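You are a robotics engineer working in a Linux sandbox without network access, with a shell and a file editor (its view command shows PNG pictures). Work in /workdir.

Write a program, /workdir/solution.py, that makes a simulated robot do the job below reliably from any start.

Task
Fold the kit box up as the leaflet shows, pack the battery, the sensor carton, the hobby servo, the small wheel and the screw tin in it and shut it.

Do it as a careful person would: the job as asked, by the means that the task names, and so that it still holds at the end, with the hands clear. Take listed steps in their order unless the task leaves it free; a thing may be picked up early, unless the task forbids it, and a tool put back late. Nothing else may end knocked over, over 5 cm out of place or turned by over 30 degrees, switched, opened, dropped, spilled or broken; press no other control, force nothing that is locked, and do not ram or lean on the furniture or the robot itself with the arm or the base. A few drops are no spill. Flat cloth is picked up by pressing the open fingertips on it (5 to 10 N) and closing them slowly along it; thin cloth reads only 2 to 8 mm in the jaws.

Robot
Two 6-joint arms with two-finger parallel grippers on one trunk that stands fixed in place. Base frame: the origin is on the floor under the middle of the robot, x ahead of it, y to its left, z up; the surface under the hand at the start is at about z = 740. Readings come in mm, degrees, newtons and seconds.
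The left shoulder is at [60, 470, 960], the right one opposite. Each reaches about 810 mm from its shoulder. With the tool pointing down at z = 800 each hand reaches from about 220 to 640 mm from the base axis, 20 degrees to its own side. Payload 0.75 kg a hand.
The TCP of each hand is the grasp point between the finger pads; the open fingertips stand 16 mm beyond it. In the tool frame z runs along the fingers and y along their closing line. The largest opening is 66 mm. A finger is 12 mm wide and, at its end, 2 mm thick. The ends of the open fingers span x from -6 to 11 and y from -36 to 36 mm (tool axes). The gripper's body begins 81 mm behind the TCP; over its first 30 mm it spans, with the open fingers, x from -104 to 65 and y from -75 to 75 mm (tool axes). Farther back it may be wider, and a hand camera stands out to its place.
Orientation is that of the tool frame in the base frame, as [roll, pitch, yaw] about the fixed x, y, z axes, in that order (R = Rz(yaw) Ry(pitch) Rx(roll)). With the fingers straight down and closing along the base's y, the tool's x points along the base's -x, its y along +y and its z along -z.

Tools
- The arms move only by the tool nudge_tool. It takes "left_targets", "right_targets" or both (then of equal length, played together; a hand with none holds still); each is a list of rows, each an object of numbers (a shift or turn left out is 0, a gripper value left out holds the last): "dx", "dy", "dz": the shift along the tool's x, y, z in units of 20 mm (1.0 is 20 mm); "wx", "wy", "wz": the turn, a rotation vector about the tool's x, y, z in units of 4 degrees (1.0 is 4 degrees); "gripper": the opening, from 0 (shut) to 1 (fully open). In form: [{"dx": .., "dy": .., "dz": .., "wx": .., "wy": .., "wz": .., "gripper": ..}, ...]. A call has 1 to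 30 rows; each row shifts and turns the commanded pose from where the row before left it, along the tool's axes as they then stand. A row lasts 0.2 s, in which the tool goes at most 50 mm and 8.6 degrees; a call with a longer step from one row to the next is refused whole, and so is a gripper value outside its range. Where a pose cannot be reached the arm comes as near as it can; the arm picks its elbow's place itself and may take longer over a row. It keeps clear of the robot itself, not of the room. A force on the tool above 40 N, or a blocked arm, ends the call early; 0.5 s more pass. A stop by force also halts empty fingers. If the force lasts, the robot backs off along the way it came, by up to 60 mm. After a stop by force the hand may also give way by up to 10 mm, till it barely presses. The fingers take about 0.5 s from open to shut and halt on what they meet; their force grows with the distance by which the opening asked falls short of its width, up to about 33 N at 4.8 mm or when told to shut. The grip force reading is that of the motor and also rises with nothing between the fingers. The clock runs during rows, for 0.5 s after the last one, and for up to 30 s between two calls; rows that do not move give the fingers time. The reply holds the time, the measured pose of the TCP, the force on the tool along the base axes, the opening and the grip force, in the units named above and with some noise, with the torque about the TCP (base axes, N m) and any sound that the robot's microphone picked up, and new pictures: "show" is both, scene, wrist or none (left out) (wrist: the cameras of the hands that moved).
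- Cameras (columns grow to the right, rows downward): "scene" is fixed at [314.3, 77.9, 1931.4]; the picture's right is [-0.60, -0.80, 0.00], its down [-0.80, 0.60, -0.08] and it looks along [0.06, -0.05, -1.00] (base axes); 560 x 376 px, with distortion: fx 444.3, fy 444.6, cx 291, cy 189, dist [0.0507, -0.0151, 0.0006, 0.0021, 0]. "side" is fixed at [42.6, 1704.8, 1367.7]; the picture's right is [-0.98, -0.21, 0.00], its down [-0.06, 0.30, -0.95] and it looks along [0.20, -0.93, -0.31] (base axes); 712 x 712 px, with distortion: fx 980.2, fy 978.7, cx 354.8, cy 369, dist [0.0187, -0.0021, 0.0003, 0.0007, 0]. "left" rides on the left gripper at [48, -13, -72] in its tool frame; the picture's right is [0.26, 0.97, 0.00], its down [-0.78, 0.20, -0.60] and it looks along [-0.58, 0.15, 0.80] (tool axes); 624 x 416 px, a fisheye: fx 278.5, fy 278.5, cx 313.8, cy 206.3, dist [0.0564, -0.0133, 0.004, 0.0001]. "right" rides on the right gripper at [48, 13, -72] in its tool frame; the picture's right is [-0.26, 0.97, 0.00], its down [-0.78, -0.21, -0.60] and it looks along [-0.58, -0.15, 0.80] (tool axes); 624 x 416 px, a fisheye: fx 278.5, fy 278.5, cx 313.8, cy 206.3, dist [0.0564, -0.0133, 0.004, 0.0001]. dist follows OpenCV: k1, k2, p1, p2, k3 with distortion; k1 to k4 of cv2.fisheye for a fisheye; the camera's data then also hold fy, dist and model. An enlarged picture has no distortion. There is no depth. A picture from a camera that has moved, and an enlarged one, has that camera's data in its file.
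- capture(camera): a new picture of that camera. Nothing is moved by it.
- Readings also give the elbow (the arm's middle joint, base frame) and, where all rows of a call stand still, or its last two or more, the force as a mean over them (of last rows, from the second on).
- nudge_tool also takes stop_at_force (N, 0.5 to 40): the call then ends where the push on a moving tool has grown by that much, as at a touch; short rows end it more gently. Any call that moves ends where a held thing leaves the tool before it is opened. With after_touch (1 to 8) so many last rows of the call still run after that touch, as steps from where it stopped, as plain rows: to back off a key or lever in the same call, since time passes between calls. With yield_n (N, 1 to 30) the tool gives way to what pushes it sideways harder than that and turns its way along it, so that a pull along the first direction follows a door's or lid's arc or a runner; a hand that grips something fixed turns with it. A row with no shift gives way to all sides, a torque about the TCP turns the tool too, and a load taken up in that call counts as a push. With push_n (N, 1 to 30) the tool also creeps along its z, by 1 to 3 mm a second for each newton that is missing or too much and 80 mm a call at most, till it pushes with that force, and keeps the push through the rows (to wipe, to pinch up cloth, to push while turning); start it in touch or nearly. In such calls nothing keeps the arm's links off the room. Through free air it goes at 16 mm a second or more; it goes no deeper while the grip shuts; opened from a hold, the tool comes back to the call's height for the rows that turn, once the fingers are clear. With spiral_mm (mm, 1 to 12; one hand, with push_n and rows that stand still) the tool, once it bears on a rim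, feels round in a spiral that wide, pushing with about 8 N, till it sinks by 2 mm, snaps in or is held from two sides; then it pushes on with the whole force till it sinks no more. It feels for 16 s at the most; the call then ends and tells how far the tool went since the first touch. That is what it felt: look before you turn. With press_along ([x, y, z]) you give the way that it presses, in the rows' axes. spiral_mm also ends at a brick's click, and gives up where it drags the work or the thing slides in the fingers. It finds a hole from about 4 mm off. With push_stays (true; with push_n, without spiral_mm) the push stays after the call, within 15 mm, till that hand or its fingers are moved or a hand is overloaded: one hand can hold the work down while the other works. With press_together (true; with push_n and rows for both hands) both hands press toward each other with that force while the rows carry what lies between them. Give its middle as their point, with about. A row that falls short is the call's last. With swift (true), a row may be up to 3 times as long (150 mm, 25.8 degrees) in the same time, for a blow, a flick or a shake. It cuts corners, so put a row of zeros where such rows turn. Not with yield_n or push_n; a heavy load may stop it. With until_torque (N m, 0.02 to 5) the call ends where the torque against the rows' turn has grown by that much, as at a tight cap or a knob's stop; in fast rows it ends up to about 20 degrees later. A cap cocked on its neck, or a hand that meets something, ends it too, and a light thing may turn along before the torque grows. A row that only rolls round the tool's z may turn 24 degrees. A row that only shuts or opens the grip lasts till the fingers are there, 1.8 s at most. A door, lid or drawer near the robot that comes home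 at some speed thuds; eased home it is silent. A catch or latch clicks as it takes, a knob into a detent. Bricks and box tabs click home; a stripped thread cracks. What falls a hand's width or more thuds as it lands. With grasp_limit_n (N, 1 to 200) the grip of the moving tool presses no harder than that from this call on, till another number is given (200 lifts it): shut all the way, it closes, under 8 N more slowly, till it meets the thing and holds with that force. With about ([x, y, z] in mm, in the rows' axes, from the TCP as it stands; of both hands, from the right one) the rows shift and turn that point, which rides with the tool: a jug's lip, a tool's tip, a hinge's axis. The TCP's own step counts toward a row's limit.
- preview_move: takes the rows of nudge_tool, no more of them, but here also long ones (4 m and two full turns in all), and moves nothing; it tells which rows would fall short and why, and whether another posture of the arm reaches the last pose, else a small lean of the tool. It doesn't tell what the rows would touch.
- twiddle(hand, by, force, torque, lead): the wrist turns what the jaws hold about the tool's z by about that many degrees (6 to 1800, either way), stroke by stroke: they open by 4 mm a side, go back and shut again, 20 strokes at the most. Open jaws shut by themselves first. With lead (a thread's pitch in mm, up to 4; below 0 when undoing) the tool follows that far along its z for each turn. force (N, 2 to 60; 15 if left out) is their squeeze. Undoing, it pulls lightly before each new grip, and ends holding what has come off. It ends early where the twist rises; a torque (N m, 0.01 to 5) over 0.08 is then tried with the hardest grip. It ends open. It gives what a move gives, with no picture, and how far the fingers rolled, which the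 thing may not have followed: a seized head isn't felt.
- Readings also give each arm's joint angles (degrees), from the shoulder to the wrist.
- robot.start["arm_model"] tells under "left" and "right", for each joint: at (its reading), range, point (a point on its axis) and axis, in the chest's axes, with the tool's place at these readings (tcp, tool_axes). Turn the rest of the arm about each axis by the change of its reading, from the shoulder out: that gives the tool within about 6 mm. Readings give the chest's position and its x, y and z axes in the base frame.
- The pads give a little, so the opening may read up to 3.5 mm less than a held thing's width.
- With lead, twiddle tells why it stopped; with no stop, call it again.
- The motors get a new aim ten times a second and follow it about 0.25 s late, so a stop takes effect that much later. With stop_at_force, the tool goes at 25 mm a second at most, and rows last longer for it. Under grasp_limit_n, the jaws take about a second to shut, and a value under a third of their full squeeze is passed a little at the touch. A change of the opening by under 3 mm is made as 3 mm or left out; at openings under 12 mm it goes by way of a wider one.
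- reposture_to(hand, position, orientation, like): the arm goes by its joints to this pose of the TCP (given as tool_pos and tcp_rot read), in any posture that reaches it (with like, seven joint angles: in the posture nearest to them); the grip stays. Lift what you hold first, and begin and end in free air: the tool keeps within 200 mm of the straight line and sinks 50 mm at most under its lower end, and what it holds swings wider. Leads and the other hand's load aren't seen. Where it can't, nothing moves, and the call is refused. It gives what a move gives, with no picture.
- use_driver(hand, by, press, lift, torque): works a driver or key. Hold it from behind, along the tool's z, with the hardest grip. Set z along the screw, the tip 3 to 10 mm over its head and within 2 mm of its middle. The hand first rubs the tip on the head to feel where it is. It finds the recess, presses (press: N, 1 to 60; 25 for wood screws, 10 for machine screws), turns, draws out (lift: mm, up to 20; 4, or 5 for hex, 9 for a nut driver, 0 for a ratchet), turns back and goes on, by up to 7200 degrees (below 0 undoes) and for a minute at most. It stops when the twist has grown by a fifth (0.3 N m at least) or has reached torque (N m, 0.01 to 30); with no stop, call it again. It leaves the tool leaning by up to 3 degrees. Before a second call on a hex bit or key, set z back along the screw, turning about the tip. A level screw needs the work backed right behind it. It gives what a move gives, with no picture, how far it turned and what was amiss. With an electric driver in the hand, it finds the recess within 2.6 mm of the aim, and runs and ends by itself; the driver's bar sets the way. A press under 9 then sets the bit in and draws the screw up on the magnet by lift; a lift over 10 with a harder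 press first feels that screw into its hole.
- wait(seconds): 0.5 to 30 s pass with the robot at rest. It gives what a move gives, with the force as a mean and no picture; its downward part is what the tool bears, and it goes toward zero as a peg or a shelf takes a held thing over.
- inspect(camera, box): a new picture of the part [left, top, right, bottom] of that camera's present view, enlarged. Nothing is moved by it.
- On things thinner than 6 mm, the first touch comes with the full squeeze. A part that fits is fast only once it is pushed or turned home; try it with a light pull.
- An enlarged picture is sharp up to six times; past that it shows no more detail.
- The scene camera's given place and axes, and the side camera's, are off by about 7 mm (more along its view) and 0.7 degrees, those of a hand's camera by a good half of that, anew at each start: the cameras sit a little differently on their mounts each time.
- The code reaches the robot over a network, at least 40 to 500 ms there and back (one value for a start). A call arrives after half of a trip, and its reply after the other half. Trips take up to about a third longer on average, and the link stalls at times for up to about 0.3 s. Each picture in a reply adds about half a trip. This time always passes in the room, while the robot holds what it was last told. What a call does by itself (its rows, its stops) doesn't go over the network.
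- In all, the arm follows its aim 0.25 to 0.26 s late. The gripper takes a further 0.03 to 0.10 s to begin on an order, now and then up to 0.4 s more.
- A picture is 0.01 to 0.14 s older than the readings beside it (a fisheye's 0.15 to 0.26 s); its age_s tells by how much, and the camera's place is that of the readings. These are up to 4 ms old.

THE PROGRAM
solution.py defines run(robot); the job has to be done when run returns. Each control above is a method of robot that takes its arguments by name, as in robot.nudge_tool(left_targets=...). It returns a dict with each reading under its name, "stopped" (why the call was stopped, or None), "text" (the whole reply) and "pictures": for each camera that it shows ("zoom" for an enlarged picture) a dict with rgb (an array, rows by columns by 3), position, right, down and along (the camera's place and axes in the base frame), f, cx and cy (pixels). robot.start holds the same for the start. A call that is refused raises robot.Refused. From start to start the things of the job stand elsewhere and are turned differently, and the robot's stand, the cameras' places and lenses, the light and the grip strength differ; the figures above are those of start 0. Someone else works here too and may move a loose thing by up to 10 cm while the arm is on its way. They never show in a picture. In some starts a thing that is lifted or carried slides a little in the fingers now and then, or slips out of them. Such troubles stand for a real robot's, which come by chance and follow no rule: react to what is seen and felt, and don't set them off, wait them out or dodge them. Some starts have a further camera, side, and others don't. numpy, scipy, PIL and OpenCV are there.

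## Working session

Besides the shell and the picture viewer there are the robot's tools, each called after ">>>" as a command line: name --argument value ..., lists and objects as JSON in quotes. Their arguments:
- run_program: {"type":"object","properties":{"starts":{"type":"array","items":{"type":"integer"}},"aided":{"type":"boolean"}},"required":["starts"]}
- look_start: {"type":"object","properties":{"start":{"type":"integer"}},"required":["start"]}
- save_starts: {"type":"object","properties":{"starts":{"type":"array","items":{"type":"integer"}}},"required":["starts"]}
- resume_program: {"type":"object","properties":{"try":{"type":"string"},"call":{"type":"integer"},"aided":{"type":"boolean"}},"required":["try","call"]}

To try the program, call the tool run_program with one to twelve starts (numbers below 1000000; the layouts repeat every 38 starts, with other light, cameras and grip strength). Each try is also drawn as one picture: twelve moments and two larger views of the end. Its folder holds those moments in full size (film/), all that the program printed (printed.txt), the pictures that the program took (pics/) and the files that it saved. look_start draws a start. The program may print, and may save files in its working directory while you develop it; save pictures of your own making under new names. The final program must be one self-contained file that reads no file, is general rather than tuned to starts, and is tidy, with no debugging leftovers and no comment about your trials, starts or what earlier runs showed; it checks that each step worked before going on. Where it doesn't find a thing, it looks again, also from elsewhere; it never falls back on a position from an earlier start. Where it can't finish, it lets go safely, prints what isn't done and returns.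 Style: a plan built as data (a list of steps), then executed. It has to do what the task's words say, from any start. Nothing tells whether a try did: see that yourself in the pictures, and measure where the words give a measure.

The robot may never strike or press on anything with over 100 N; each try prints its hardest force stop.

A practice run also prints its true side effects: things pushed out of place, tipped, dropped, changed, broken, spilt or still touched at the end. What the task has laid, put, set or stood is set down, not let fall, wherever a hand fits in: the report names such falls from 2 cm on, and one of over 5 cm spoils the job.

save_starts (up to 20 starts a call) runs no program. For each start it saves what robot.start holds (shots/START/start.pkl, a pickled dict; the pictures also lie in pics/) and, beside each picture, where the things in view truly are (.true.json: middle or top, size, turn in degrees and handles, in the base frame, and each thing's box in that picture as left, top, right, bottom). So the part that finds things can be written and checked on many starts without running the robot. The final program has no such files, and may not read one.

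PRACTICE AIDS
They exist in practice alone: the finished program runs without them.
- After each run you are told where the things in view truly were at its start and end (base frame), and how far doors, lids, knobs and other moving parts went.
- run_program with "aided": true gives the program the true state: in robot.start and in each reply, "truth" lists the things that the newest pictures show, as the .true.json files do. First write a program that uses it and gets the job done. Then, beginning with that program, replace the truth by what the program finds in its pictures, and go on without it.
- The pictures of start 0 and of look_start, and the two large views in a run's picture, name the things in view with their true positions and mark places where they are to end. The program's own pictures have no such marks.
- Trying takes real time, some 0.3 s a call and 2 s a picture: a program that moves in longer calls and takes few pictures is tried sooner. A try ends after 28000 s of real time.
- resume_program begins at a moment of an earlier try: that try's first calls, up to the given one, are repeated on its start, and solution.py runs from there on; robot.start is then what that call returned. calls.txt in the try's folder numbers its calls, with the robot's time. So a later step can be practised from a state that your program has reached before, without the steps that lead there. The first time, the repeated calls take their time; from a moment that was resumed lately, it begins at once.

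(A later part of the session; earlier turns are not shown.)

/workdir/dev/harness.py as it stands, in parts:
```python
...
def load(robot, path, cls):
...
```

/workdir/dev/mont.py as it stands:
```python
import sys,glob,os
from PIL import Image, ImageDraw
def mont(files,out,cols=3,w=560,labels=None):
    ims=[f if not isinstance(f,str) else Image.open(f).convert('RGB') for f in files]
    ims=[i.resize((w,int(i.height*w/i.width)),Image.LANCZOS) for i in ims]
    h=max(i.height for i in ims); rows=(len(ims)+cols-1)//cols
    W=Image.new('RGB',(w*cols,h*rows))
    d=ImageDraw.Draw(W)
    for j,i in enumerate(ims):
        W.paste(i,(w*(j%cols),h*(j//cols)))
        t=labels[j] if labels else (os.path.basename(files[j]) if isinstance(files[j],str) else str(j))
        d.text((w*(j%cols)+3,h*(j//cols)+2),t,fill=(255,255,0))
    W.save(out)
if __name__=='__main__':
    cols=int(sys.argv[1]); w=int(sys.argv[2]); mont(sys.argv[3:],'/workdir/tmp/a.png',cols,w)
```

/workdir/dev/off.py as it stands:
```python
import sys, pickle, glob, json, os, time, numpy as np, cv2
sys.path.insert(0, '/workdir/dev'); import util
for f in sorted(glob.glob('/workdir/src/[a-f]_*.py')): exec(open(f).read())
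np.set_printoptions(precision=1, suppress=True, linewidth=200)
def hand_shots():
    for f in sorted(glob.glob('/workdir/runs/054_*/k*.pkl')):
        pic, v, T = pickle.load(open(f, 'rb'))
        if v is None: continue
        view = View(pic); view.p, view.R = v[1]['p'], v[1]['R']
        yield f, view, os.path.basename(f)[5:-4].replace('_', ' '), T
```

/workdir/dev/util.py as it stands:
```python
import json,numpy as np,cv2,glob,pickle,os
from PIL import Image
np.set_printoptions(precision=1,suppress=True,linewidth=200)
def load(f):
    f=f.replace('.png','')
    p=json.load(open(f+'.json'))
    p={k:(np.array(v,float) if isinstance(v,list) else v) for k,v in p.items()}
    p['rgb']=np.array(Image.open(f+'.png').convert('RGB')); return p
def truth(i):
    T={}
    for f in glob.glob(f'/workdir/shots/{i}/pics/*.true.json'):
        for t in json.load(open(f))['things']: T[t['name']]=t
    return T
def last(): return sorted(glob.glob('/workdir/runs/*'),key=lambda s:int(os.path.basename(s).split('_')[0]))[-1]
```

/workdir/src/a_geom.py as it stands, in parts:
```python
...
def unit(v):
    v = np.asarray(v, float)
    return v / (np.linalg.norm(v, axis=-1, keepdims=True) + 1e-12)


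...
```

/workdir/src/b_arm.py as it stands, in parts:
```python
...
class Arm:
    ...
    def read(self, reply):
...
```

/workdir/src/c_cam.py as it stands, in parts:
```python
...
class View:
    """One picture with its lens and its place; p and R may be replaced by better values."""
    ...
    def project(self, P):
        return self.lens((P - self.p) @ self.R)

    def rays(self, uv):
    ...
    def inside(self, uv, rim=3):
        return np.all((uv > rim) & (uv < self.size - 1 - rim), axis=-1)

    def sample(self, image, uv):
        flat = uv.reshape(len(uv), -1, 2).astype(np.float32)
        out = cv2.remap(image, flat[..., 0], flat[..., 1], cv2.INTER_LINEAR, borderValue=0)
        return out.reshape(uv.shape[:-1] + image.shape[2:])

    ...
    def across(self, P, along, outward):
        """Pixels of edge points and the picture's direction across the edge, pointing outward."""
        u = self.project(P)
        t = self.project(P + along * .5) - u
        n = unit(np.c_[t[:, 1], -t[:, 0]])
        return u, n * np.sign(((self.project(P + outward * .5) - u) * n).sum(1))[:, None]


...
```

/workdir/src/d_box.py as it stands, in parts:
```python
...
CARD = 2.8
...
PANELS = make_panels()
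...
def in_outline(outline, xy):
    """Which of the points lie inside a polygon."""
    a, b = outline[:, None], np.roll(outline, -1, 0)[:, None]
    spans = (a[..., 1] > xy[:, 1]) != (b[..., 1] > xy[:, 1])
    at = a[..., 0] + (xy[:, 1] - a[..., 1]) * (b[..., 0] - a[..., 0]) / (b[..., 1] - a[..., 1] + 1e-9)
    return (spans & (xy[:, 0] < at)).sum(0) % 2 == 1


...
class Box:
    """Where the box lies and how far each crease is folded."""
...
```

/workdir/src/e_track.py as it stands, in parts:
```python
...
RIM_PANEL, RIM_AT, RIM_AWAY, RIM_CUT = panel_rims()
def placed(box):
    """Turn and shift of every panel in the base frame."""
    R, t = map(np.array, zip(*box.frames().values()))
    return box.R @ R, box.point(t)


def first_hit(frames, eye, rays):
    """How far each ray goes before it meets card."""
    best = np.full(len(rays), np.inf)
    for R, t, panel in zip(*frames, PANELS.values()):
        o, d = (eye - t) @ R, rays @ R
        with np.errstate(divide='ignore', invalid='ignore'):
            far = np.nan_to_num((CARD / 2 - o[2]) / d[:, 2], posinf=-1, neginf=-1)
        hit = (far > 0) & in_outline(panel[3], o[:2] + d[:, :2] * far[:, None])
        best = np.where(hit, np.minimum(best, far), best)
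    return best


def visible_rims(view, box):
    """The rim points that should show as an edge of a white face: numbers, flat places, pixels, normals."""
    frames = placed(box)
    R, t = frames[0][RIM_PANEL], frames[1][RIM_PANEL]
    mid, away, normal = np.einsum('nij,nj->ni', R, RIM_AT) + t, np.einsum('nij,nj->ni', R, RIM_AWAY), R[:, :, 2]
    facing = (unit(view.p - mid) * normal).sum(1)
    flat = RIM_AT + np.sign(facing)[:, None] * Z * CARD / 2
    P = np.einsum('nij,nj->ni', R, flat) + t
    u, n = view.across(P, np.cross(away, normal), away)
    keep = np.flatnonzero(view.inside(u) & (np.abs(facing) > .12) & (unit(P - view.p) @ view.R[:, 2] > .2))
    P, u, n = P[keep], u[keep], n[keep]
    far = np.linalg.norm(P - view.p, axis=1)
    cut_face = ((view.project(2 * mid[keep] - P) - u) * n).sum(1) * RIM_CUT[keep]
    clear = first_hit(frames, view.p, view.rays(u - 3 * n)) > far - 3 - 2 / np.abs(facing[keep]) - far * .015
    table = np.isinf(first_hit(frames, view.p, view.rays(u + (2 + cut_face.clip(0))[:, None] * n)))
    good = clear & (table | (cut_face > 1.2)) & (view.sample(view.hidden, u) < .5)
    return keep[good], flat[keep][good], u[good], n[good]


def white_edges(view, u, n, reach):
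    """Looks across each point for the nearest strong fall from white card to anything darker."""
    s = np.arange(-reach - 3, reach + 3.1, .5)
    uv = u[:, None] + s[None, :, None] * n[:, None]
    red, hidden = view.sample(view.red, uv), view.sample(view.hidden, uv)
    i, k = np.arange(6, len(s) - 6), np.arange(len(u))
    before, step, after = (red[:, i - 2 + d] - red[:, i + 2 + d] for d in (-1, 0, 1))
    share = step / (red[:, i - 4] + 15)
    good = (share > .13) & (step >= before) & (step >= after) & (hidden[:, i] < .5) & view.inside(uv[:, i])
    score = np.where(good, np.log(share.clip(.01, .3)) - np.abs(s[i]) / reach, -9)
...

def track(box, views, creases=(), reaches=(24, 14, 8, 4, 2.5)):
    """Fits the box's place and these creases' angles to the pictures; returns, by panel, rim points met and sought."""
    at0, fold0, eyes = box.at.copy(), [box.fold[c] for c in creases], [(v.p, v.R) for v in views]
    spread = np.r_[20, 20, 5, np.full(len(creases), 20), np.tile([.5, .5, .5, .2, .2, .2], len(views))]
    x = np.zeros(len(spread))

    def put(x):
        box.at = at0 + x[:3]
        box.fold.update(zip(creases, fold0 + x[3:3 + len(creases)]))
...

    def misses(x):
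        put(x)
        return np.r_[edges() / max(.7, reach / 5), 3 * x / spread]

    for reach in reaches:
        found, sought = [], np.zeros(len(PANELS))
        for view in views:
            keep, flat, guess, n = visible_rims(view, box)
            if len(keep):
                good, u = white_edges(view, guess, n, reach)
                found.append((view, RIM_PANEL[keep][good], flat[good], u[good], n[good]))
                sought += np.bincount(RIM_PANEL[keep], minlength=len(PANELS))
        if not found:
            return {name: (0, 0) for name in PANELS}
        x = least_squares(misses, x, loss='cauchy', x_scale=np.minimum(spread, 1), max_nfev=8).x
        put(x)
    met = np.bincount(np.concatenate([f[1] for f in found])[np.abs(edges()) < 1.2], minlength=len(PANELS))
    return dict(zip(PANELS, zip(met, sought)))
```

View /workdir/start0/pics/000_scene.png

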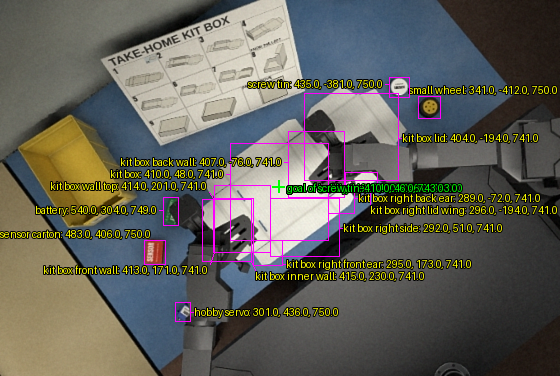

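```bash
cd /workdir && python3 - <<'E'
import sys; sys.path.insert(0,'dev')
from util import *
T=truth(0)
for n,t in T.items(): print(n,{k:v for k,v in t.items() if k not in('name','box')})
print()
for i in range(38):
    T=truth(i); b=T['kit box']
    s='%2d box %4.0f %4.0f %4.0f |'%(i,b['centre'][0],b['centre'][1],b['yaw'])
    for n in ('battery','sensor carton','hobby servo','small wheel','screw tin'):
        if n in T: t=T[n]; s+=' %s %4.0f %4.0f'%(n.split()[-1][:3],t['centre'][0],t['centre'][1])
        else: s+=' %s ---- ----'%n.split()[-1][:3]
    for n in T:
        if 'leaf' in n and 'centre' in T[n]: s+=' | lf %4.0f %4.0f'%tuple(T[n]['centre'][:2])
    print(s)
E
```

```text
kit box {'centre': [410.0, 48.0, 741.0], 'size': [183.0, 193.0, 3.0], 'yaw': 179.0, 'tilt': 0, 'foot_top_z': [740.0, 743.0]}
battery {'centre': [540.0, 304.0, 749.0], 'size': [70.0, 37.0, 19.0], 'yaw': 128.0, 'tilt': 0, 'foot_top_z': [740.0, 759.0]}
kit box inside {'top': [410.0, 46.0, 743.0], 'size': [156.0, 156.0], 'yaw': 179.0}
sensor carton {'centre': [483.0, 406.0, 750.0], 'size': [60.0, 44.0, 21.0], 'yaw': -41.0, 'tilt': 0, 'foot_top_z': [740.0, 761.0]}
hobby servo {'centre': [301.0, 436.0, 750.0], 'size': [54.0, 44.0, 20.0], 'yaw': 20.0, 'tilt': 0, 'foot_top_z': [740.0, 760.0]}
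small wheel {'centre': [341.0, -412.0, 750.0], 'size': [54.0, 54.0, 20.0], 'yaw': 125.0, 'tilt': 0, 'foot_top_z': [740.0, 760.0]}
screw tin {'centre': [435.0, -381.0, 750.0], 'size': [48.0, 48.0, 20.0], 'yaw': 57.0, 'tilt': 0, 'foot_top_z': [740.0, 760.0]}
kit box right back ear {'centre': [289.0, -72.0, 741.0], 'handles': [[293.0, -95.0, 741.0]], 'moves': 'turns', 'axis': [-1.0, 0.02, 0.0], 'pivot': [289.0, -43.0, 741.0], 'now': 0.0, 'shut_open': [90.0, 0.0]}
kit box back wall {'centre': [407.0, -76.0, 741.0], 'moves': 'turns', 'axis': [-1.0, 0.02, 0.0], 'pivot': [408.0, -49.0, 741.0], 'now': -0.0, 'shut_open': [90.0, 0.0]}
kit box right lid wing {'centre': [296.0, -194.0, 741.0], 'handles': [[280.0, -206.0, 741.0]], 'moves': 'turns', 'axis': [0.02, 1.0, 0.0], 'pivot': [317.0, -192.0, 741.0], 'now': 0.0, 'shut_open': [90.0, 0.0]}
kit box lid {'centre': [404.0, -194.0, 741.0], 'moves': 'turns', 'axis': [-1.0, 0.02, 0.0], 'pivot': [407.0, -102.0, 741.0], 'now': 0.0, 'shut_open': [90.0, 0.0]}
kit box right side {'centre': [292.0, 51.0, 741.0], 'moves': 'turns', 'axis': [0.02, 1.0, 0.0], 'pivot': [319.0, 50.0, 741.0], 'now': 0.0, 'shut_open': [90.0, 0.0]}
kit box wall top {'centre': [414.0, 201.0, 741.0], 'moves': 'turns', 'axis': [1.0, -0.02, 0.0], 'pivot': [414.0, 197.0, 741.0], 'now': -0.0, 'shut_open': [90.0, 0.0]}
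kit box front wall {'centre': [413.0, 171.0, 741.0], 'moves': 'turns', 'axis': [1.0, -0.02, 0.0], 'pivot': [413.0, 144.0, 741.0], 'now': -0.0, 'shut_open': [90.0, 0.0]}
kit box inner wall {'centre': [415.0, 230.0, 741.0], 'handles': [[415.0, 248.0, 741.0]], 'moves': 'turns', 'axis': [1.0, -0.02, 0.0], 'pivot': [414.0, 204.0, 741.0], 'now': -0.0, 'shut_open': [90.0, 0.0]}
kit box right front ear {'centre': [295.0, 173.0, 741.0], 'handles': [[300.0, 196.0, 741.0]], 'moves': 'turns', 'axis': [1.0, -0.02, 0.0], 'pivot': [294.0, 144.0, 741.0], 'now': -0.0, 'shut_open': [90.0, 0.0]}

 0 box  410   48  179 | bat  540  304 car  483  406 ser  301  436 whe  341 -412 tin  435 -381
 1 box  373   34  168 | bat  309  475 car  578  318 ser  338  389 whe  364 -425 tin  546 -292
 2 box  428   11 -176 | bat  359  315 car  464  290 ser  284  198 whe  283 -407 tin  374 -395
 3 box  486   12 -167 | bat  362  390 car  636  255 ser  553  316 whe  549 -454 tin  426 -387
 4 box  440   23 -165 | bat  398  322 car  635  277 ser  522  360 whe  311 -393 tin  403 -504
 5 box  346   77  158 | bat  372  367 car  466  323 ser  284  376 whe  291 -413 tin  449 -484
 6 box  407  153 -166 | bat  252  477 car  481  454 ser  307  605 whe  272 -225 tin  451 -281
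 7 box  349  122  161 | bat  258  368 car  585  357 ser  459  443 whe  549 -320 tin  580 -233
 8 box  391   44  177 | bat  597  263 car  495  368 ser  348  368 whe  443 -421 tin  580 -333
 9 box  416   80 -166 | bat  313  374 car  431  493 ser  337  461 whe  352 -392 tin  471 -357
10 box  367  125 -168 | bat  425  408 car  520  355 ser  290  399 whe  289 -426 tin  299 -337
11 box  385  176  178 | bat  512  483 car  362  506 ser  224  496 whe  270 -242 tin  439 -257
12 box  378   51  166 | bat  474  414 car  383  353 ser  237  262 whe  294 -408 tin  537 -496
13 box  359   54  164 | bat  633  260 car  437  447 ser  515  286 whe  241 -423 tin  366 -459
14 box  380  -32 -175 | bat  428  256 car  538  208 ser  287  377 whe  315 -499 tin  432 -519
15 box  362  133  177 | bat  450  559 car  306  393 ser  510  344 whe  255 -309 tin  597 -202
16 box  474  -54    4 | bat  458  367 car  593  356 ser  351  405 whe  423 -364 tin  615 -302
17 box  425  171  173 | bat  368  614 car  344  503 ser  578  409 whe  288 -301 tin  559 -276
18 box  379   17  164 | bat  686  201 car  447  329 ser  354  357 whe  413 -456 tin  250 -398
19 box  434   55 -167 | bat  542  333 car  643  337 ser  395  401 whe  485 -440 tin  588 -351
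20 box  426  135  150 | bat  297  400 car  550  409 ser  448  400 whe  291 -328 tin  432 -332
21 box  330    4 -176 | bat  435  346 car  283  450 ser  291  320 whe  457 -415 tin  259 -491
22 box  429   70  171 | bat  365  445 car  641  297 ser  608  443 whe  433 -469 tin  604 -312
23 box  388  -22  158 | bat  496  399 car  345  375 ser  249  221 whe  376 -478 tin  252 -434
24 box  407  127 -176 | bat  467  461 car  660  325 ser  316  459 whe  365 -388 tin  567 -302
25 box  354  150 -178 | bat  370  424 car  422  522 ser  481  387 whe  281 -290 tin  373 -337
26 box  471  142  168 | bat  345  443 car  468  542 ser  558  435 whe  562 -297 tin  324 -390
27 box  493   69  161 | bat  441  408 car  642  329 ser  390  314 whe  506 -363 tin  607 -431
28 box  410  100  157 | bat  602  284 car  393  406 ser  479  385 whe  298 -429 tin  436 -412
29 box  427   59 -175 | bat  477  355 car  601  319 ser  730  236 whe  432 -441 tin  313 -299
30 box  467  163  173 | bat  387  580 car  495  482 ser  317  533 whe  354 -270 tin  532 -266
31 box  329   48  166 | bat  341  312 car  496  259 ser  264  382 whe  449 -327 tin  443 -408
32 box  373   77  150 | bat  381  442 car  504  413 ser  245  517 whe  346 -332 tin  429 -372
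33 box  370  -22  177 | bat  520  248 car  500  388 ser  299  259 whe  472 -421 tin  626 -257
34 box  427   87  174 | bat  496  342 car  500  442 ser  330  379 whe  472 -437 tin  645 -208
35 box  489  211  160 | bat  596  436 car  555  569 ser  428  490 whe  410 -302 tin  297 -195
36 box  427 -110   27 | bat  519  293 car  442  448 ser  244  313 whe  431 -508 tin  364 -365
37 box  394  -15  145 | bat  263  417 car  386  287 ser  245  219 whe  344 -450 tin  489 -290
```

```bash
cd /workdir && grep -h " look " runs/03[5-9]*/out.txt runs/04*/out.txt | cut -d'|' -f1 | cut -c1-150 | awk 'NR%2==0' | head -40; ls runs/*/v*.pkl | wc -l; tail -1 runs/050_start0/log.jsonl | cut -c1-1500; python3 -c "
import pickle;s=pickle.load(open('shots/0/start.pkl','rb'));print(s['arm_model']['left']['range'])"
```

```text
17 look p1 [408.4  42.  177.6] moved [-0.7 -0.1 -0.3] Rside=15(38/39) all 195/203 0.1s 
24 look pre [410.2  41.5 178. ] moved [ 0.4 -1.2  0. ] Rside=81(1/1) all 138/142 0.1s 
35 look rel [404.4  45.3 180.1] moved [-5.9  2.7  1.4] Lside=81(23/26) all 94/119 0.1s 
45 look rel [405.   44.8 180. ] moved [ 0.3 -0.6 -0. ] Rside=78(2/15) Lside=77(29/30) Rfront_ear=74(11/27) all 119/178 0.2s 
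54 look pin [405.8  44.3 180.1] moved [-0.4 -1.5  0. ] inner=15(38/38) all 54/58 0.1s 
12 look pre [409.2  41.8 177.9] moved [-0.7 -0.8 -0.1]  all 172/178 0.1s 
22 look p1 [409.2  41.5 177.7] moved [-0.1 -0.3 -0.1] Rside=22(38/39) all 183/195 0.1s 
30 look pre [411.   44.3 178.1] moved [0.7 1.4 0. ] Rside=92(0/0) all 132/133 0.1s 
40 look p1 [407.5  47.3 179.6] moved [-2.8  4.9  1.1] Lside=19(38/38) all 143/150 0.1s 
54 look rel [404.8  45.1 179.8] moved [-0.3 -0.5 -0.1] Rside=90(2/22) Lside=85(30/40) Lfront_ear=88(7/27) all 150/272 0.2s 
58 look rel [404.8  45.2 179.9] moved [-0.2 -0.4 -0. ] Rside=82(1/14) Lside=86(41/50) Rfront_ear=97(3/20) Lfront_ear=87(7/27) all 146/235 0.2s 
66 look pin [405.4  44.  180. ] moved [-0.7 -2.1  0. ] inner=14(38/38) all 44/51 0.1s 
83 look end [410.1  38.9 180. ] moved [ 2.8 -7.2  0.1]  all 39/70 0.1s 
103 look b [406.4  44.5 180.1] moved [ 1.1 -1.   0.1] Rback_ear=-34(6/29) Lback_ear=-42(20/29) all 136/262 0.1s 
116 look drag [409.5 141.6 181. ] moved [  4.  -13.5   0.4]  all 124/239 0.1s 
126 look p1 [400.2 139.5 182.5] moved [-5.3 -4.   1. ] Rwing=23(22/38) all 76/132 0.1s 
132 look pre [408.  145.6 182.1] moved [ 1.2  1.5 -0.4]  all 62/80 0.1s 
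142 look p1 [406.8 138.4 180.4] moved [-1.8 -4.9 -0.6] Lwing=13(29/38) all 40/81 0.1s 
153 look rel [415.7 138.5 176.6] moved [ 7.4  0.2 -2.8] Lwing=100(31/32) all 135/212 0.2s 
162 look p1 [418.6 140.4 176.3] moved [ 3.5  0.1 -0.4] flap=15(33/33) all 44/45 0.1s 
172 look rel [418.  137.2 176.6] moved [ 0.3 -2.   0.3] flap=90(0/0) all 28/44 0.1s 
178 look b [415.5  69.6 176.1] moved [ 1.6  2.4 -0.6]  all 46/79 0.1s 
174 look pre [415.3 140.5 176.7] moved [-2.7  3.2  0.1]  all 103/144 0.1s 
182 look a [413.5 140.7 176.4] moved [-2.8  1.5 -0.5]  all 71/141 0.1s 
185 look t=428 l tip [  6.2 -84.8  59.9] F [ 6.  -6.4 27.2] w 0.0 
106
{"stopped": null, "taken": "", "truth": [{"name": "kit box", "centre": [418.0, 73.0, 744.0], "size": [183.0, 193.0, 3.0], "yaw": 179.0, "tilt": 1, "foot_top_z": [740.0, 747.0]}, {"name": "battery", "centre": [540.0, 304.0, 749.0], "size": [70.0, 37.0, 19.0], "yaw": 128.0, "tilt": 0, "foot_top_z": [740.0, 759.0]}, {"name": "kit box inside", "top": [418.0, 71.0, 745.0], "size": [156.0, 156.0], "yaw": 179.0}, {"name": "sensor carton", "centre": [483.0, 406.0, 750.0], "size": [60.0, 44.0, 21.0], "yaw": -41.0, "tilt": 0, "foot_top_z": [740.0, 761.0]}, {"name": "hobby servo", "centre": [301.0, 436.0, 750.0], "size": [54.0, 44.0, 20.0], "yaw": 20.0, "tilt": 0, "foot_top_z": [740.0, 760.0]}, {"name": "small wheel", "centre": [341.0, -412.0, 750.0], "size": [54.0, 54.0, 20.0], "yaw": 125.0, "tilt": 0, "foot_top_z": [740.0, 760.0]}, {"name": "screw tin", "centre": [435.0, -381.0, 750.0], "size": [48.0, 48.0, 20.0], "yaw": 57.0, "tilt": 0, "foot_top_z": [740.0, 760.0]}, {"name": "kit box wall top", "centre": [420.0, 165.0, 799.0], "moves": "turns", "axis": [1.0, -0.02, 0.0], "pivot": [420.0, 169.0, 799.0], "now": 84.9, "shut_open": [90.0, 0.0]}, {"name": "kit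 box lid flap", "centre": [420.0, 150.0, 801.0], "handles": [[420.0, 148.0, 787.0]], "moves": "turns", "axis": [-1.0, 0.02, 0.0], "pivot": [420.0, 153.0, 823.0], "now": 107.5, "shut_open": [90.0, 0.0]}, {"name": "kit box inner wall", "centre": [420.0, 162.0, 773.0], "handles": [[420.0, 162.0, 755.0]], "moves": "turns", "axis": [1.0,
[[-175.0, 175.0], [-104.0, 70.0], [0.0, 0.0], [2.0, 178.0], [-175.0, 175.0], [-105.0, 126.0], [-175.0, 175.0]]
```

```bash
cd /workdir && cat runs/042_start0/out.txt | cut -c1-220; echo; cat runs/041_start0/out.txt | cut -c1-220 | head -30; diff <(awk '/^def roll_ways/,/^def run/' runs/039_start0/solution.py) <(awk '/^def roll_ways/,0' dev/fold3.py) | head -20; cat runs/039_start0/out.txt | cut -c1-200 | tail -32
```

```text
-6 [-9.8 23.1  0.9] [-0.9 23.9  0.9] [ 0.9 -2.   9.4] 8.9 [-0.51, 0.02, 0.03] [172.2, 0.7, 178.3]
84 t-6 side front_wall=90 inner_wall=111 Lback_ear=-42 Lside=88 Rback_ear=-37 Rfront_ear=90 Rside=88 wall_top=69 box [407.0, 50.0, 741.0] -179.0
84  t=194 l tip [ -0.9 -91.2  23.5] F [ 0.9 -2.   9.4] w 8.9 | r tip [ 4.8 69.3  3.6] F [-0.4 -1.7 23.2] w 0.0
-12 [-9.8 22.1  1.1] [ 1.3 24.4  1. ] [ 2.7 -3.7  8.1] 11.3 [-1.34, -0.57, -0.04] [166.2, 0.6, 178.8]
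86 t-12 side front_wall=90 inner_wall=108 Lback_ear=-42 Lside=88 Rback_ear=-37 Rfront_ear=90 Rside=88 wall_top=72 box [407.0, 50.0, 741.0] -179.0
86  t=196 l tip [ -1.  -92.3  23.3] F [ 2.7 -3.7  8.1] w 11.3 | r tip [ 4.7 69.4  3.6] F [-0.7 -1.1 23.2] w 0.0
-18 [-9.9 20.6  1. ] [ 4.3 25.1  0.8] [ 1.2 -2.6  5.4] 14.9 [-1.46, -0.08, -0.03] [160.4, 0.4, 178.8]
88 t-18 side front_wall=90 inner_wall=107 Lback_ear=-42 Lside=88 Rback_ear=-37 Rfront_ear=90 Rside=88 wall_top=73 box [407.0, 50.0, 741.0] -179.0
88  t=197 l tip [ -0.9 -93.8  22.8] F [ 1.2 -2.6  5.4] w 14.9 | r tip [ 4.8 69.4  3.6] F [ 0.2 -0.4 24.5] w 0.0
90 end side front_wall=90 inner_wall=107 Lback_ear=-42 Lside=88 Rback_ear=-37 Rfront_ear=90 Rside=88 wall_top=72 box [407.0, 50.0, 741.0] -179.0
90 end t=200 l tip [  0.1 -59.4 131. ] F [-4.6  3.6 -0.5] w 65.9 | r tip [ 4.9 69.4  3.7] F [-1.4 -0.6 23.5] w 0.0

0 [ 1.2 73.  -1.3] [60.1 46.8 -1.3] [ 1.7 -2.6  1.4] 64.5 0.2 [ 1.3  1.9 -1.7]
74 r0 side front_wall=86 inner_wall=17 Lback_ear=-42 Lfront_ear=89 Rback_ear=-37 Rfront_ear=89 Rside=82 wall_top=4 box [406.0, 50.0, 741.0] -179.0
74  t=184 l tip [   1.3 -127.2   59.9] F [ 1.7 -2.6  1.4] w 64.5 | r tip [ 4.9 69.1  3.6] F [-0.9  1.1 25.1] w 0.0
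1 [-19.5  60.2  -1.1] [26.  40.1 -0.5] [  9.7 -14.5  18.6] 49.7 0.1 [ 0.8 -4.8 -2.9]
76 r1 side front_wall=92 inner_wall=34 Lback_ear=-42 Lfront_ear=117 Rback_ear=-37 Rfront_ear=100 Rside=83 wall_top=53 box [407.0, 50.0, 741.0] -180.0
76  t=186 l tip [  0.8 -99.9  50.2] F [  9.7 -14.5  18.6] w 49.7 | r tip [ 4.5 69.4  3.4] F [-2.2  1.1 23.8] w 0.0
77 !! {'stopped': 'stopped in row 5 (left hand): the force on the tool passed its limit at 41 N (the readings are from after the stop); the commanded pose is now the measured one', 'stopped in row 5 (left hand)': 'the fo
2 [-20.6  59.8   0.6] [20.2 41.3  2. ] [ 2.2 -3.2  6.5] 44.8 0.0 [ -1.3  -6.6 -15.6]
78 r2 side front_wall=91 inner_wall=30 Lback_ear=-42 Lfront_ear=110 Rback_ear=-37 Rfront_ear=100 Rside=84 wall_top=57 box [408.0, 48.0, 741.0] -180.0
78  t=188 l tip [ -1.3 -96.4  50.5] F [ 2.2 -3.2  6.5] w 44.8 | r tip [ 4.1 70.1  4.3] F [3.2 4.4 8.4] w 0.0
13d12
< def run(robot):
  turn [33.2 38.5 -1.4] [-7.5  4.6 -1.1] [-0.7  0.7 17.4] 52.9 12.2
66 look pin [405.4  44.  180. ] moved [-0.7 -2.1  0. ] inner=14(38/38) all 44/51 0.1s | inner_wall=13 Lback_ear=-43 Lfront_ear=86 Rback_ear=-37 Rfront_ear=88 Rside=82 wall_top=2 box [406.0, 50.0, 741.
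66 pin t=165 l tip [  -1.5 -182.1   46.4] F [-2.5  2.3 -1.6] w 64.8 | r tip [ 2.9 66.6  3.5] F [ 3.1  4.4 28. ] w 0.0
  up [53.9 81.8 -2.7] [-1.5  3.8 -0.7]
68 up side front_wall=42 inner_wall=27 Lback_ear=-42 Lfront_ear=86 Rback_ear=-37 Rfront_ear=88 Rside=82 wall_top=10 box [406.0, 50.0, 741.0] -179.0
   hand gap 48.0
  over [-23.8  92.7  -2.4] [ 1.7 -0.9  0.9] [ 2.5  2.2 -2.4]
70 over side front_wall=90 inner_wall=27 Lback_ear=-42 Lfront_ear=90 Rback_ear=-37 Rfront_ear=91 Rside=82 wall_top=10 box [406.0, 50.0, 741.0] -179.0
72 look rel [407.2  46.1 179.9] moved [ 1.8  2.1 -0.1] front=44(8/8) inner=15(33/38) all 84/105 0.2s | front_wall=44 inner_wall=15 Lback_ear=-42 Lfront_ear=86 Lside=87 Rback_ear=-37 Rside=82 wall_top=
72 up t=179 l tip [   1.1 -152.1  133.5] F [ 2.7 -1.2  0. ] w 64.8 | r tip [ 4.8 69.   3.5] F [-0.8 -0.5 25.9] w 0.0
   hand gap 109.0
0 [-27.6  82.7  -2.4] [31.7 56.5 -2.3] [ 1.9 -5.   4.7] 64.8 0.0 [ 2.4  1.5 -0.8]
74 r0 side front_wall=90 inner_wall=34 Lback_ear=-42 Lfront_ear=90 Rback_ear=-37 Rfront_ear=91 Rside=82 wall_top=15 box [406.0, 50.0, 741.0] -179.0
74  t=184 l tip [  2.4 -98.6  69.6] F [ 1.9 -5.   4.7] w 64.8 | r tip [ 4.8 68.9  3.6] F [-1.7  1.1 24.6] w 0.0
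   hand gap 101.0
1 [-38.8  57.8  -2.7] [16.4 33.6 -3. ] [ 1.1 -1.   5.6] 60.2 1.4 [ 2.8 -0.2  2.6]
76 r1 side front_wall=90 inner_wall=41 Lback_ear=-42 Lfront_ear=90 Rback_ear=-37 Rfront_ear=95 Rside=83 wall_top=53 box [406.0, 50.0, 741.0] -179.0
76  t=186 l tip [  2.8 -85.4  45.7] F [ 1.1 -1.   5.6] w 60.2 | r tip [ 4.7 68.9  3.5] F [-1.8 -2.  25.1] w 0.0
   hand gap 79.0
2 [-26.1  30.    0. ] [ 8.8 20.4 -0.2] [3.3 0.6 5.6] 36.2 1.5 [ 0.1 -6.7  2.3]
78 r2 side front_wall=88 inner_wall=86 Lback_ear=-42 Lfront_ear=89 Rback_ear=-37 Rfront_ear=89 Rside=87 wall_top=64 box [406.0, 50.0, 741.0] -179.0
78  t=188 l tip [  0.1 -88.   25.2] F [3.3 0.6 5.6] w 36.2 | r tip [ 4.6 69.   3.4] F [-0.3 -3.5 26.4] w 0.0
   hand gap 56.0
3 [-16.8  24.2   0.5] [-0.3 24.   0.5] [ 2.9 -1.1  1.8] 16.5 2.8 [-0.5  2.4 -4.3]
80 r3 side front_wall=89 inner_wall=103 Lback_ear=-42 Lfront_ear=90 Rback_ear=-37 Rfront_ear=90 Rside=88 wall_top=64 box [406.0, 50.0, 741.0] -179.0
80  t=190 l tip [ -0.5 -88.   24.1] F [ 2.9 -1.1  1.8] w 16.5 | r tip [ 4.8 68.9  3.7] F [-0.2 -0.1 24.3] w 0.0
[-9.7 23.7  0.9] [-1.6 23.7  0.9] [ 0.7 -0.  14. ] 8.1 33.5
82 shut side front_wall=90 inner_wall=113 Lback_ear=-42 Lfront_ear=90 Rback_ear=-37 Rfront_ear=90 Rside=88 wall_top=67 box [407.0, 50.0, 741.0] -179.0
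82  t=192 l tip [ -0.9 -91.   23.7] F [ 0.7 -0.  14. ] w 8.1 | r tip [ 4.9 69.   3.6] F [-1.4 -2.1 21.5] w 0.0
83 look end [410.1  38.9 180. ] moved [ 2.8 -7.2  0.1]  all 39/70 0.1s | front_wall=51 inner_wall=60 Lback_ear=-42 Lfront_ear=86 Lside=88 Rback_ear=-37 Rside=88 wall_top=36 box [407.0, 50.0, 741.0] -1
84 end side front_wall=51 inner_wall=60 Lback_ear=-42 Lfront_ear=86 Lside=88 Rback_ear=-37 Rside=88 wall_top=36 box [407.0, 50.0, 741.0] -179.0
84 end t=195 l tip [  3.8 -67.2 131.2] F [ 2.6 -2.6  0.5] w 65.9 | r tip [ 7.9 61.8  3.7] F [-0.2 -0.8 24.2] w 0.0
```

```bash
cd /workdir && ls runs/04[3-9]*/o*.jpg runs/039*/o*.jpg | tr '\n' ' '; python3 dev/mont.py 2 900 runs/039_start0/o058*.jpg runs/044_start0/o101* runs/044_start0/o103* runs/044_start0/o116*
```

```text
runs/039_start0/o058_rel_left.jpg runs/039_start0/o061_pre_left.jpg runs/039_start0/o066_pin_left.jpg runs/039_start0/o072_rel_left.jpg runs/039_start0/o083_end_left.jpg runs/044_start0/o101_a_left.jpg runs/044_start0/o103_b_right.jpg runs/044_start0/o114_rel_right.jpg runs/044_start0/o116_drag_right.jpg runs/045_start0/o121_pre_right.jpg runs/045_start0/o126_p1_right.jpg runs/045_start0/o131_rel_right.jpg runs/045_start0/o132_pre_right.jpg runs/045_start0/o137_p1_right.jpg runs/045_start0/o142_p1_right.jpg runs/045_start0/o147_p1_right.jpg runs/045_start0/o153_rel_right.jpg runs/045_start0/o157_pre_right.jpg runs/045_start0/o162_p1_right.jpg runs/045_start0/o167_p1_right.jpg runs/045_start0/o172_rel_right.jpg runs/047_start0/o175_a_left.jpg runs/047_start0/o178_b_right.jpg runs/049_start0/o174_pre_right.jpg runs/049_start0/o179_rel_right.jpg runs/049_start0/o182_a_left.jpg runs/049_start0/o185_b_right.jpg 
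```

View /workdir/tmp/a.png

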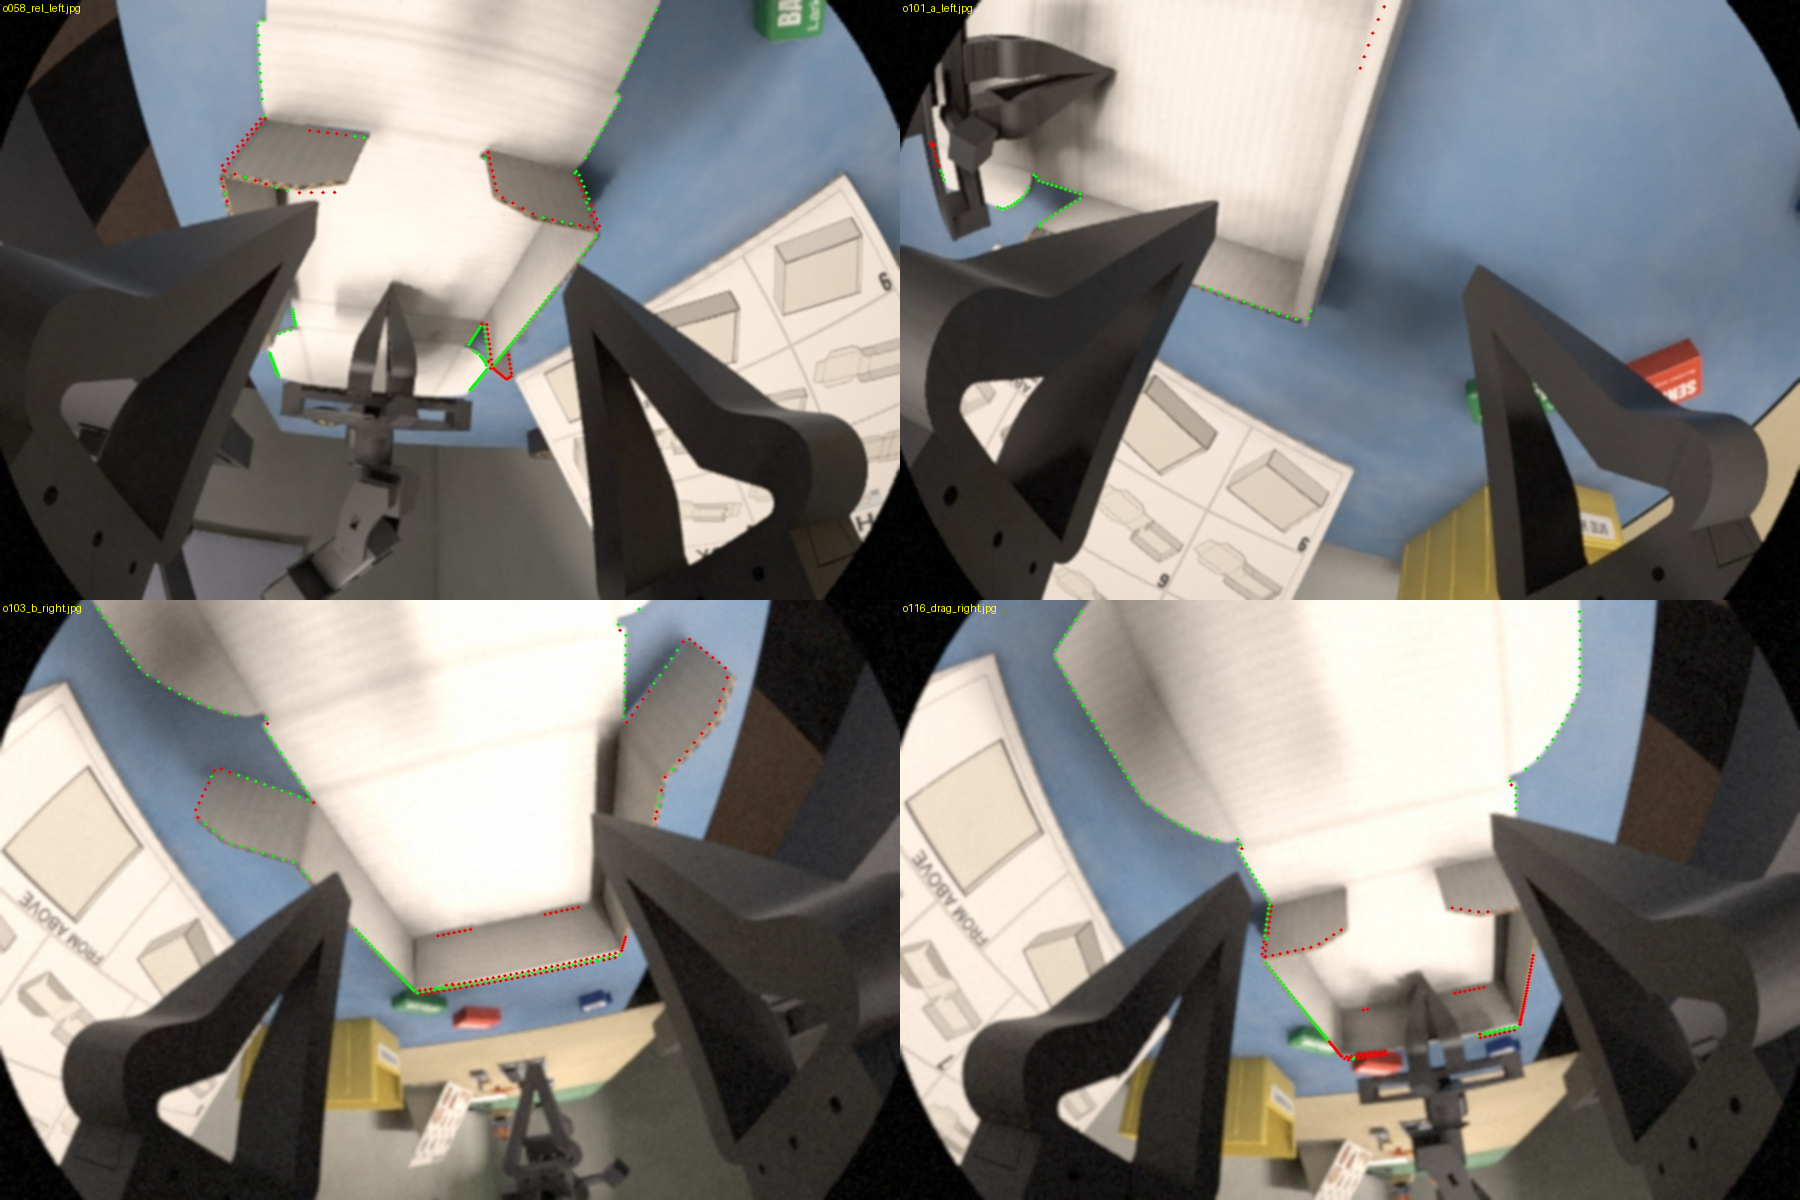

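```bash
cd /workdir && cp src/e_track.py tmp/e_track_old.py && python3 - <<'E'
s=open('src/e_track.py').read()
a=s.index('def first_hit'); b=s.index('def track(')
new='''def first_hit(frames, eye, rays):
    """How far each ray goes before it meets card, and how squarely that face looks up."""
    best, up = np.full(len(rays), np.inf), np.zeros(len(rays))
    for R, t, panel in zip(*frames, PANELS.values()):
        o, d = (eye - t) @ R, rays @ R
        with np.errstate(divide='ignore', invalid='ignore'):
            far = np.nan_to_num((CARD / 2 - o[2]) / d[:, 2], posinf=-1, neginf=-1)
        hit = (far > 0) & (far < best) & in_outline(panel[3], o[:2] + d[:, :2] * far[:, None])
        best[hit], up[hit] = far[hit], R[2, 2] * np.sign(o[2] - CARD / 2)
    return best, up


def visible_rims(view, box, among=None):
    """The rim points that should show: their panels, flat places, pixels, normals, and the colour that falls there."""
    frames = placed(box)
    k = np.arange(len(RIM_AT)) if among is None else np.flatnonzero(among[RIM_PANEL])
    R, t = frames[0][RIM_PANEL[k]], frames[1][RIM_PANEL[k]]
    mid, away = np.einsum('nij,nj->ni', R, RIM_AT[k]) + t, np.einsum('nij,nj->ni', R, RIM_AWAY[k])
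    facing = (unit(view.p - mid) * R[:, :, 2]).sum(1)
    half = np.sign(facing)[:, None] * CARD / 2
    u, n = view.across(mid + half * R[:, :, 2], np.cross(away, R[:, :, 2]), away)
    keep = view.inside(u) & (np.abs(facing) > .12) & (unit(mid - view.p) @ view.R[:, 2] > .2)
    if not keep.any():
        return None
    k, R, mid, facing, half, u, n = (a[keep] for a in (k, R, mid, facing, half, u, n))
    far, lit = np.linalg.norm(mid - view.p, axis=1), R[:, 2, 2] * np.sign(facing) > .5
    cut_face = (((view.project(mid - half * R[:, :, 2]) - u) * n).sum(1) * RIM_CUT[k]).clip(0)
    clear = first_hit(frames, view.p, view.rays(u - 3 * n))[0] > far - 3 - 2 / np.abs(facing) - far * .015
    behind, up = first_hit(frames, view.p, view.rays(u + (2.5 + cut_face)[:, None] * n))
    table = np.isinf(behind)
    shows = table | np.where(lit, cut_face > 1.2, RIM_CUT[k] & (up > .8))
    good = clear & shows & (view.sample(view.hidden, u) < .5)
    if not good.any():
        return None
    outer = ~lit & (cut_face > 0)
    flat = RIM_AT[k] + np.where(outer[:, None], -half, half) * Z
    colour = np.where(lit[:, None], X, np.where(table[:, None], X - Z, -X))
    return [a[good] for a in (RIM_PANEL[k], flat, u + (outer * cut_face)[:, None] * n, n, colour)]


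def colour_edges(view, u, n, colour, reach):
    """Looks across each point for the nearest strong fall of its colour."""
    s = np.arange(-reach - 3, reach + 3.1, .5)
    uv = u[:, None] + s[None, :, None] * n[:, None]
    rgb, hidden = view.sample(view.rgb, uv), view.sample(view.hidden, uv)
    signal, level = (rgb * colour[:, None]).sum(2), (rgb[..., 0] + rgb[..., 2]) / 2
    i, k = np.arange(6, len(s) - 6), np.arange(len(u))
    before, step, after = (signal[:, i - 2 + d] - signal[:, i + 2 + d] for d in (-1, 0, 1))
    share = step / (level[:, i] + 15)
    good = (share > .11) & (step >= before) & (step >= after) & (hidden[:, i] < .5) & view.inside(uv[:, i])
    score = np.where(good, np.log(share.clip(.01, .3)) - np.abs(s[i]) / reach, -9)
    j = score.argmax(1)
    a, b, c = before[k, j], step[k, j], after[k, j]
    off = s[i[j]] + .25 * (c - a) / np.maximum(2 * b - a - c, 1e-3)
    return score[k, j] > -9, u + off[:, None] * n


def carried_by(name):
    """Which panels turn with this crease."""
    def hangs(panel):
        return panel == name or panel != 'floor' and hangs(PANELS[panel][0])
    return np.array([hangs(panel) for panel in PANELS])


def scan(box, view, name, angles):
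    """Sets a crease to that of these angles which the picture bears out best; returns how many rim points do."""
    scores = []
    for box.fold[name] in angles:
        rims = visible_rims(view, box, carried_by(name))
        met = colour_edges(view, *rims[2:], 3.5)[0] if rims else np.zeros(0)
        scores.append(1.5 * met.sum() - .5 * len(met))
    box.fold[name] = angles[np.argmax(scores)]
    return max(scores)


'''
s=s[:a]+new+s[b:]
s=s.replace('''            keep, flat, guess, n = visible_rims(view, box)
            if len(keep):
                good, u = white_edges(view, guess, n, reach)
                found.append((view, RIM_PANEL[keep][good], flat[good], u[good], n[good]))
                sought += np.bincount(RIM_PANEL[keep], minlength=len(PANELS))
''','''            rims = visible_rims(view, box)
            if rims:
                panel, flat, guess, n, colour = rims
                good, u = colour_edges(view, guess, n, colour, reach)
                found.append((view, panel[good], flat[good], u[good], n[good]))
                sought += np.bincount(panel, minlength=len(PANELS))
''')
s=s.replace("< 1.2], minlength","< 1.5], minlength")
open('src/e_track.py','w').write(s)
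E
cat >> dev/off.py <<'E'
NAMES = {'front': 'front wall', 'top': 'wall top', 'inner': 'inner wall', 'back': 'back wall', 'lid': 'lid', 'flap': 'lid flap'}
for s, w in ((1, 'right'), (-1, 'left')):
    NAMES.update({('side', s): w + ' side', ('front ear', s): w + ' front ear', ('back ear', s): w + ' back ear', ('wing', s): w + ' lid wing'})
def saved(f):
    b, views, creases, T, fresh = pickle.load(open(f, 'rb'))
    box = Box(0, 0, 0); box.__dict__.update(b[1]); out = []
    for d, rgb in views:
        d = d[1]; pic = dict(position=d['p'], right=d['R'][:, 0], down=d['R'][:, 1], along=d['R'][:, 2], f=d['f'][0], fy=d['f'][1], cx=d['c'][0], cy=d['c'][1], model=d['model'], dist=d['k'], rgb=rgb)
        v = View(pic); v.rgb = rgb.astype(np.float32); v.red = v.rgb[..., 0].copy(); out.append(v)
    true = {k: T['kit box ' + n]['now'] for k, n in NAMES.items() if 'kit box ' + n in fresh}
    return box, out, creases, true, T
def overlay(view, box):
    from PIL import Image
    im = cv2.resize((255 * (view.rgb / 255) ** .7).astype('u1'), None, fx=2, fy=2, interpolation=cv2.INTER_LINEAR)
    rims = visible_rims(view, box)
    if rims:
        good, e = colour_edges(view, *rims[2:], 2.5)
        for a, b, g in zip(rims[2], e, good): cv2.circle(im, tuple(int(c) for c in np.round((a * 2 + .5) * 4)), 7, (0, 255, 0) if g and np.linalg.norm(a - b) < 1.5 else (255, 0, 0), -1, cv2.LINE_AA, 2)
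    return Image.fromarray(im)
def short(name): return name if isinstance(name, str) else ('R' if name[1] > 0 else 'L') + name[0].replace(' ', '_')
E
cat > tmp/t_track.py <<'E'
exec(open('/workdir/dev/off.py').read())
from mont import mont
ims=[];lab=[]
for f in sorted(glob.glob('/workdir/runs/03[89]*/v*.pkl')+glob.glob('/workdir/runs/04*/v*.pkl')):
    box,views,creases,true,T=saved(f); t=time.time()
    track(box,views,creases); sc=[]
    for c in creases:
        sc.append(scan(box,views[0],c,np.arange(-70 if 'ear' in c[0] else 0,130,4.)))
    got=track(box,views,creases,(6,4,2.5)); m=np.sum(list(got.values()),0)
    print(f[14:17],f[-7:-4],box.at-np.r_[T['kit box']['centre'][:2],T['kit box']['yaw']%360],'%d/%d'%tuple(m),' '.join('%s %.0f(%s) s%.0f %d/%d'%(short(c),box.fold[c],'%.0f'%true[c] if c in true else '?',s,*got[c]) for c,s in zip(creases,sc)),'%.1f'%(time.time()-t))
    if f[14:17]+f[-7:-4] in ('039058','044103','044116','045126','045142','049182'): ims.append(overlay(views[0],box)); lab.append(f[14:])
mont(ims,'/workdir/tmp/a.png',3,640,lab)
E
python3 tmp/t_track.py
```

```text
038 012 [-0.7 -5.8 -1.1] 175/178  0.2
038 017 [-0.8 -6.2 -1.1] 189/196 Rside 14(14) s66 38/39 0.3
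038 022 [-1.9 -6.5 -1.3] 172/184 Rside 22(22) s62 38/39 0.3
038 029 [-0.6 -5.1 -1. ] 168/175 Rside 94(93) s37 14/14 Rfront_ear -37(-37) s19 18/18 Rback_ear -38(-37) s6 3/3 0.5
038 030 [ 0.  -3.8 -0.9] 132/133 Rside 32(93) s0 0/0 0.3
038 035 [ 1.3 -5.6 -0.5] 158/161 Lside 10(9) s68 38/39 0.3
038 040 [ 0.5 -1.9 -0.4] 146/151 Lside 19(18) s63 38/38 0.3
038 048 [-0.2 -4.4 -1.1] 181/192 Lside 95(95) s60 24/25 Lfront_ear -43(-43) s15 15/15 Lback_ear -42(-43) s22 21/21 0.6
038 054 [-0.8 -4.9 -0.2] 208/264 Rside 93(93) s51 14/15 Lside 85(85) s77 27/36 Lfront_ear 82(80) s30 31/32 0.5
038 059 [-2.1 -5.5 -1. ] 190/217 Rside 94(93) s12 0/0 Lside 84(85) s46 37/40 Rfront_ear -29(-29) s12 23/24 0.6
039 058 [ 0.6 -5.1 -1.1] 196/231 Rside 83(82) s46 4/15 Lside 87(87) s88 34/40 Rfront_ear 90(88) s33 28/33 Lfront_ear 88(86) s23 25/27 0.7
039 061 [ 0.4 -4.  -1. ] 70/90  0.1
039 066 [ 2.6 -5.9 -0.8] 51/63 inner 14(13) s38 38/38 0.2
039 072 [ 0.6 -3.5 -1. ] 94/111 front 45(44) s45 7/7 inner 14(15) s38 38/39 0.4
039 083 [  2.8 -11.4  -0.9] 46/116  0.2
044 101 [-2.2 -4.7 -0.9] 41/54  0.2
044 103 [ 0.4 -3.9 -0.9] 225/314 Rback_ear -37(-37) s29 29/29 Lback_ear -42(-42) s28 28/29 0.4
044 114 [-0.6 -3.5 -0.4] 153/189 Rback_ear 89(89) s30 30/30 Lback_ear 89(89) s26 24/25 0.4
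044 116 [ 3.8 -4.6 -1.1] 217/299  0.2
045 121 [ 0.8 -4.7 -0.6] 213/245  0.2
045 126 [-3.7 -4.7 -0. ] 125/179 Rwing 17(16) s38 38/38 0.3
045 131 [ 1.9 -5.7 -0.5] 186/234 Rwing 61(60) s19 19/19 0.3
045 132 [ 5.4 -3.2 -1.3] 98/125  0.2
045 137 [ 1.9 -5.6 -0.1] 51/92 Lwing 13(14) s37 37/37 0.3
045 142 [-2.3 -9.8  0.4] 44/92 Lwing 13(22) s35 29/38 0.3
045 147 [ -2.3 -10.   -0.4] 42/85 Lwing 19(28) s32 27/32 0.3
045 153 [-0.1 -6.2 -0.4] 181/240 Lwing 101(100) s28 30/35 0.3
045 157 [-0.1 -4.9 -0.3] 56/58  0.2
045 162 [ 2.1 -4.5 -0.7] 45/45 flap 16(14) s33 33/33 0.2
045 167 [ 0.7 -5.7 -0.6] 35/35 flap 25(23) s23 23/23 0.2
045 172 [ 3.2 -8.7 -0.8] 90/128 flap 115(91) s22 35/63 0.3
047 175 [-1.7 -3.6 -0.5] 134/181  0.2
047 178 [ 0.4 -5.  -1.1] 73/89  0.1
049 174 [ 0.5 -3.5 -0.3] 163/210  0.3
049 179 [ 0.6 -3.9 -0.3] 164/245 Rwing 100(100) s10 10/10 0.3
049 182 [-1.2 -4.7 -0.5] 128/176  0.2
049 185 [ 1.4 -2.7 -0.9] 96/117  0.2
```

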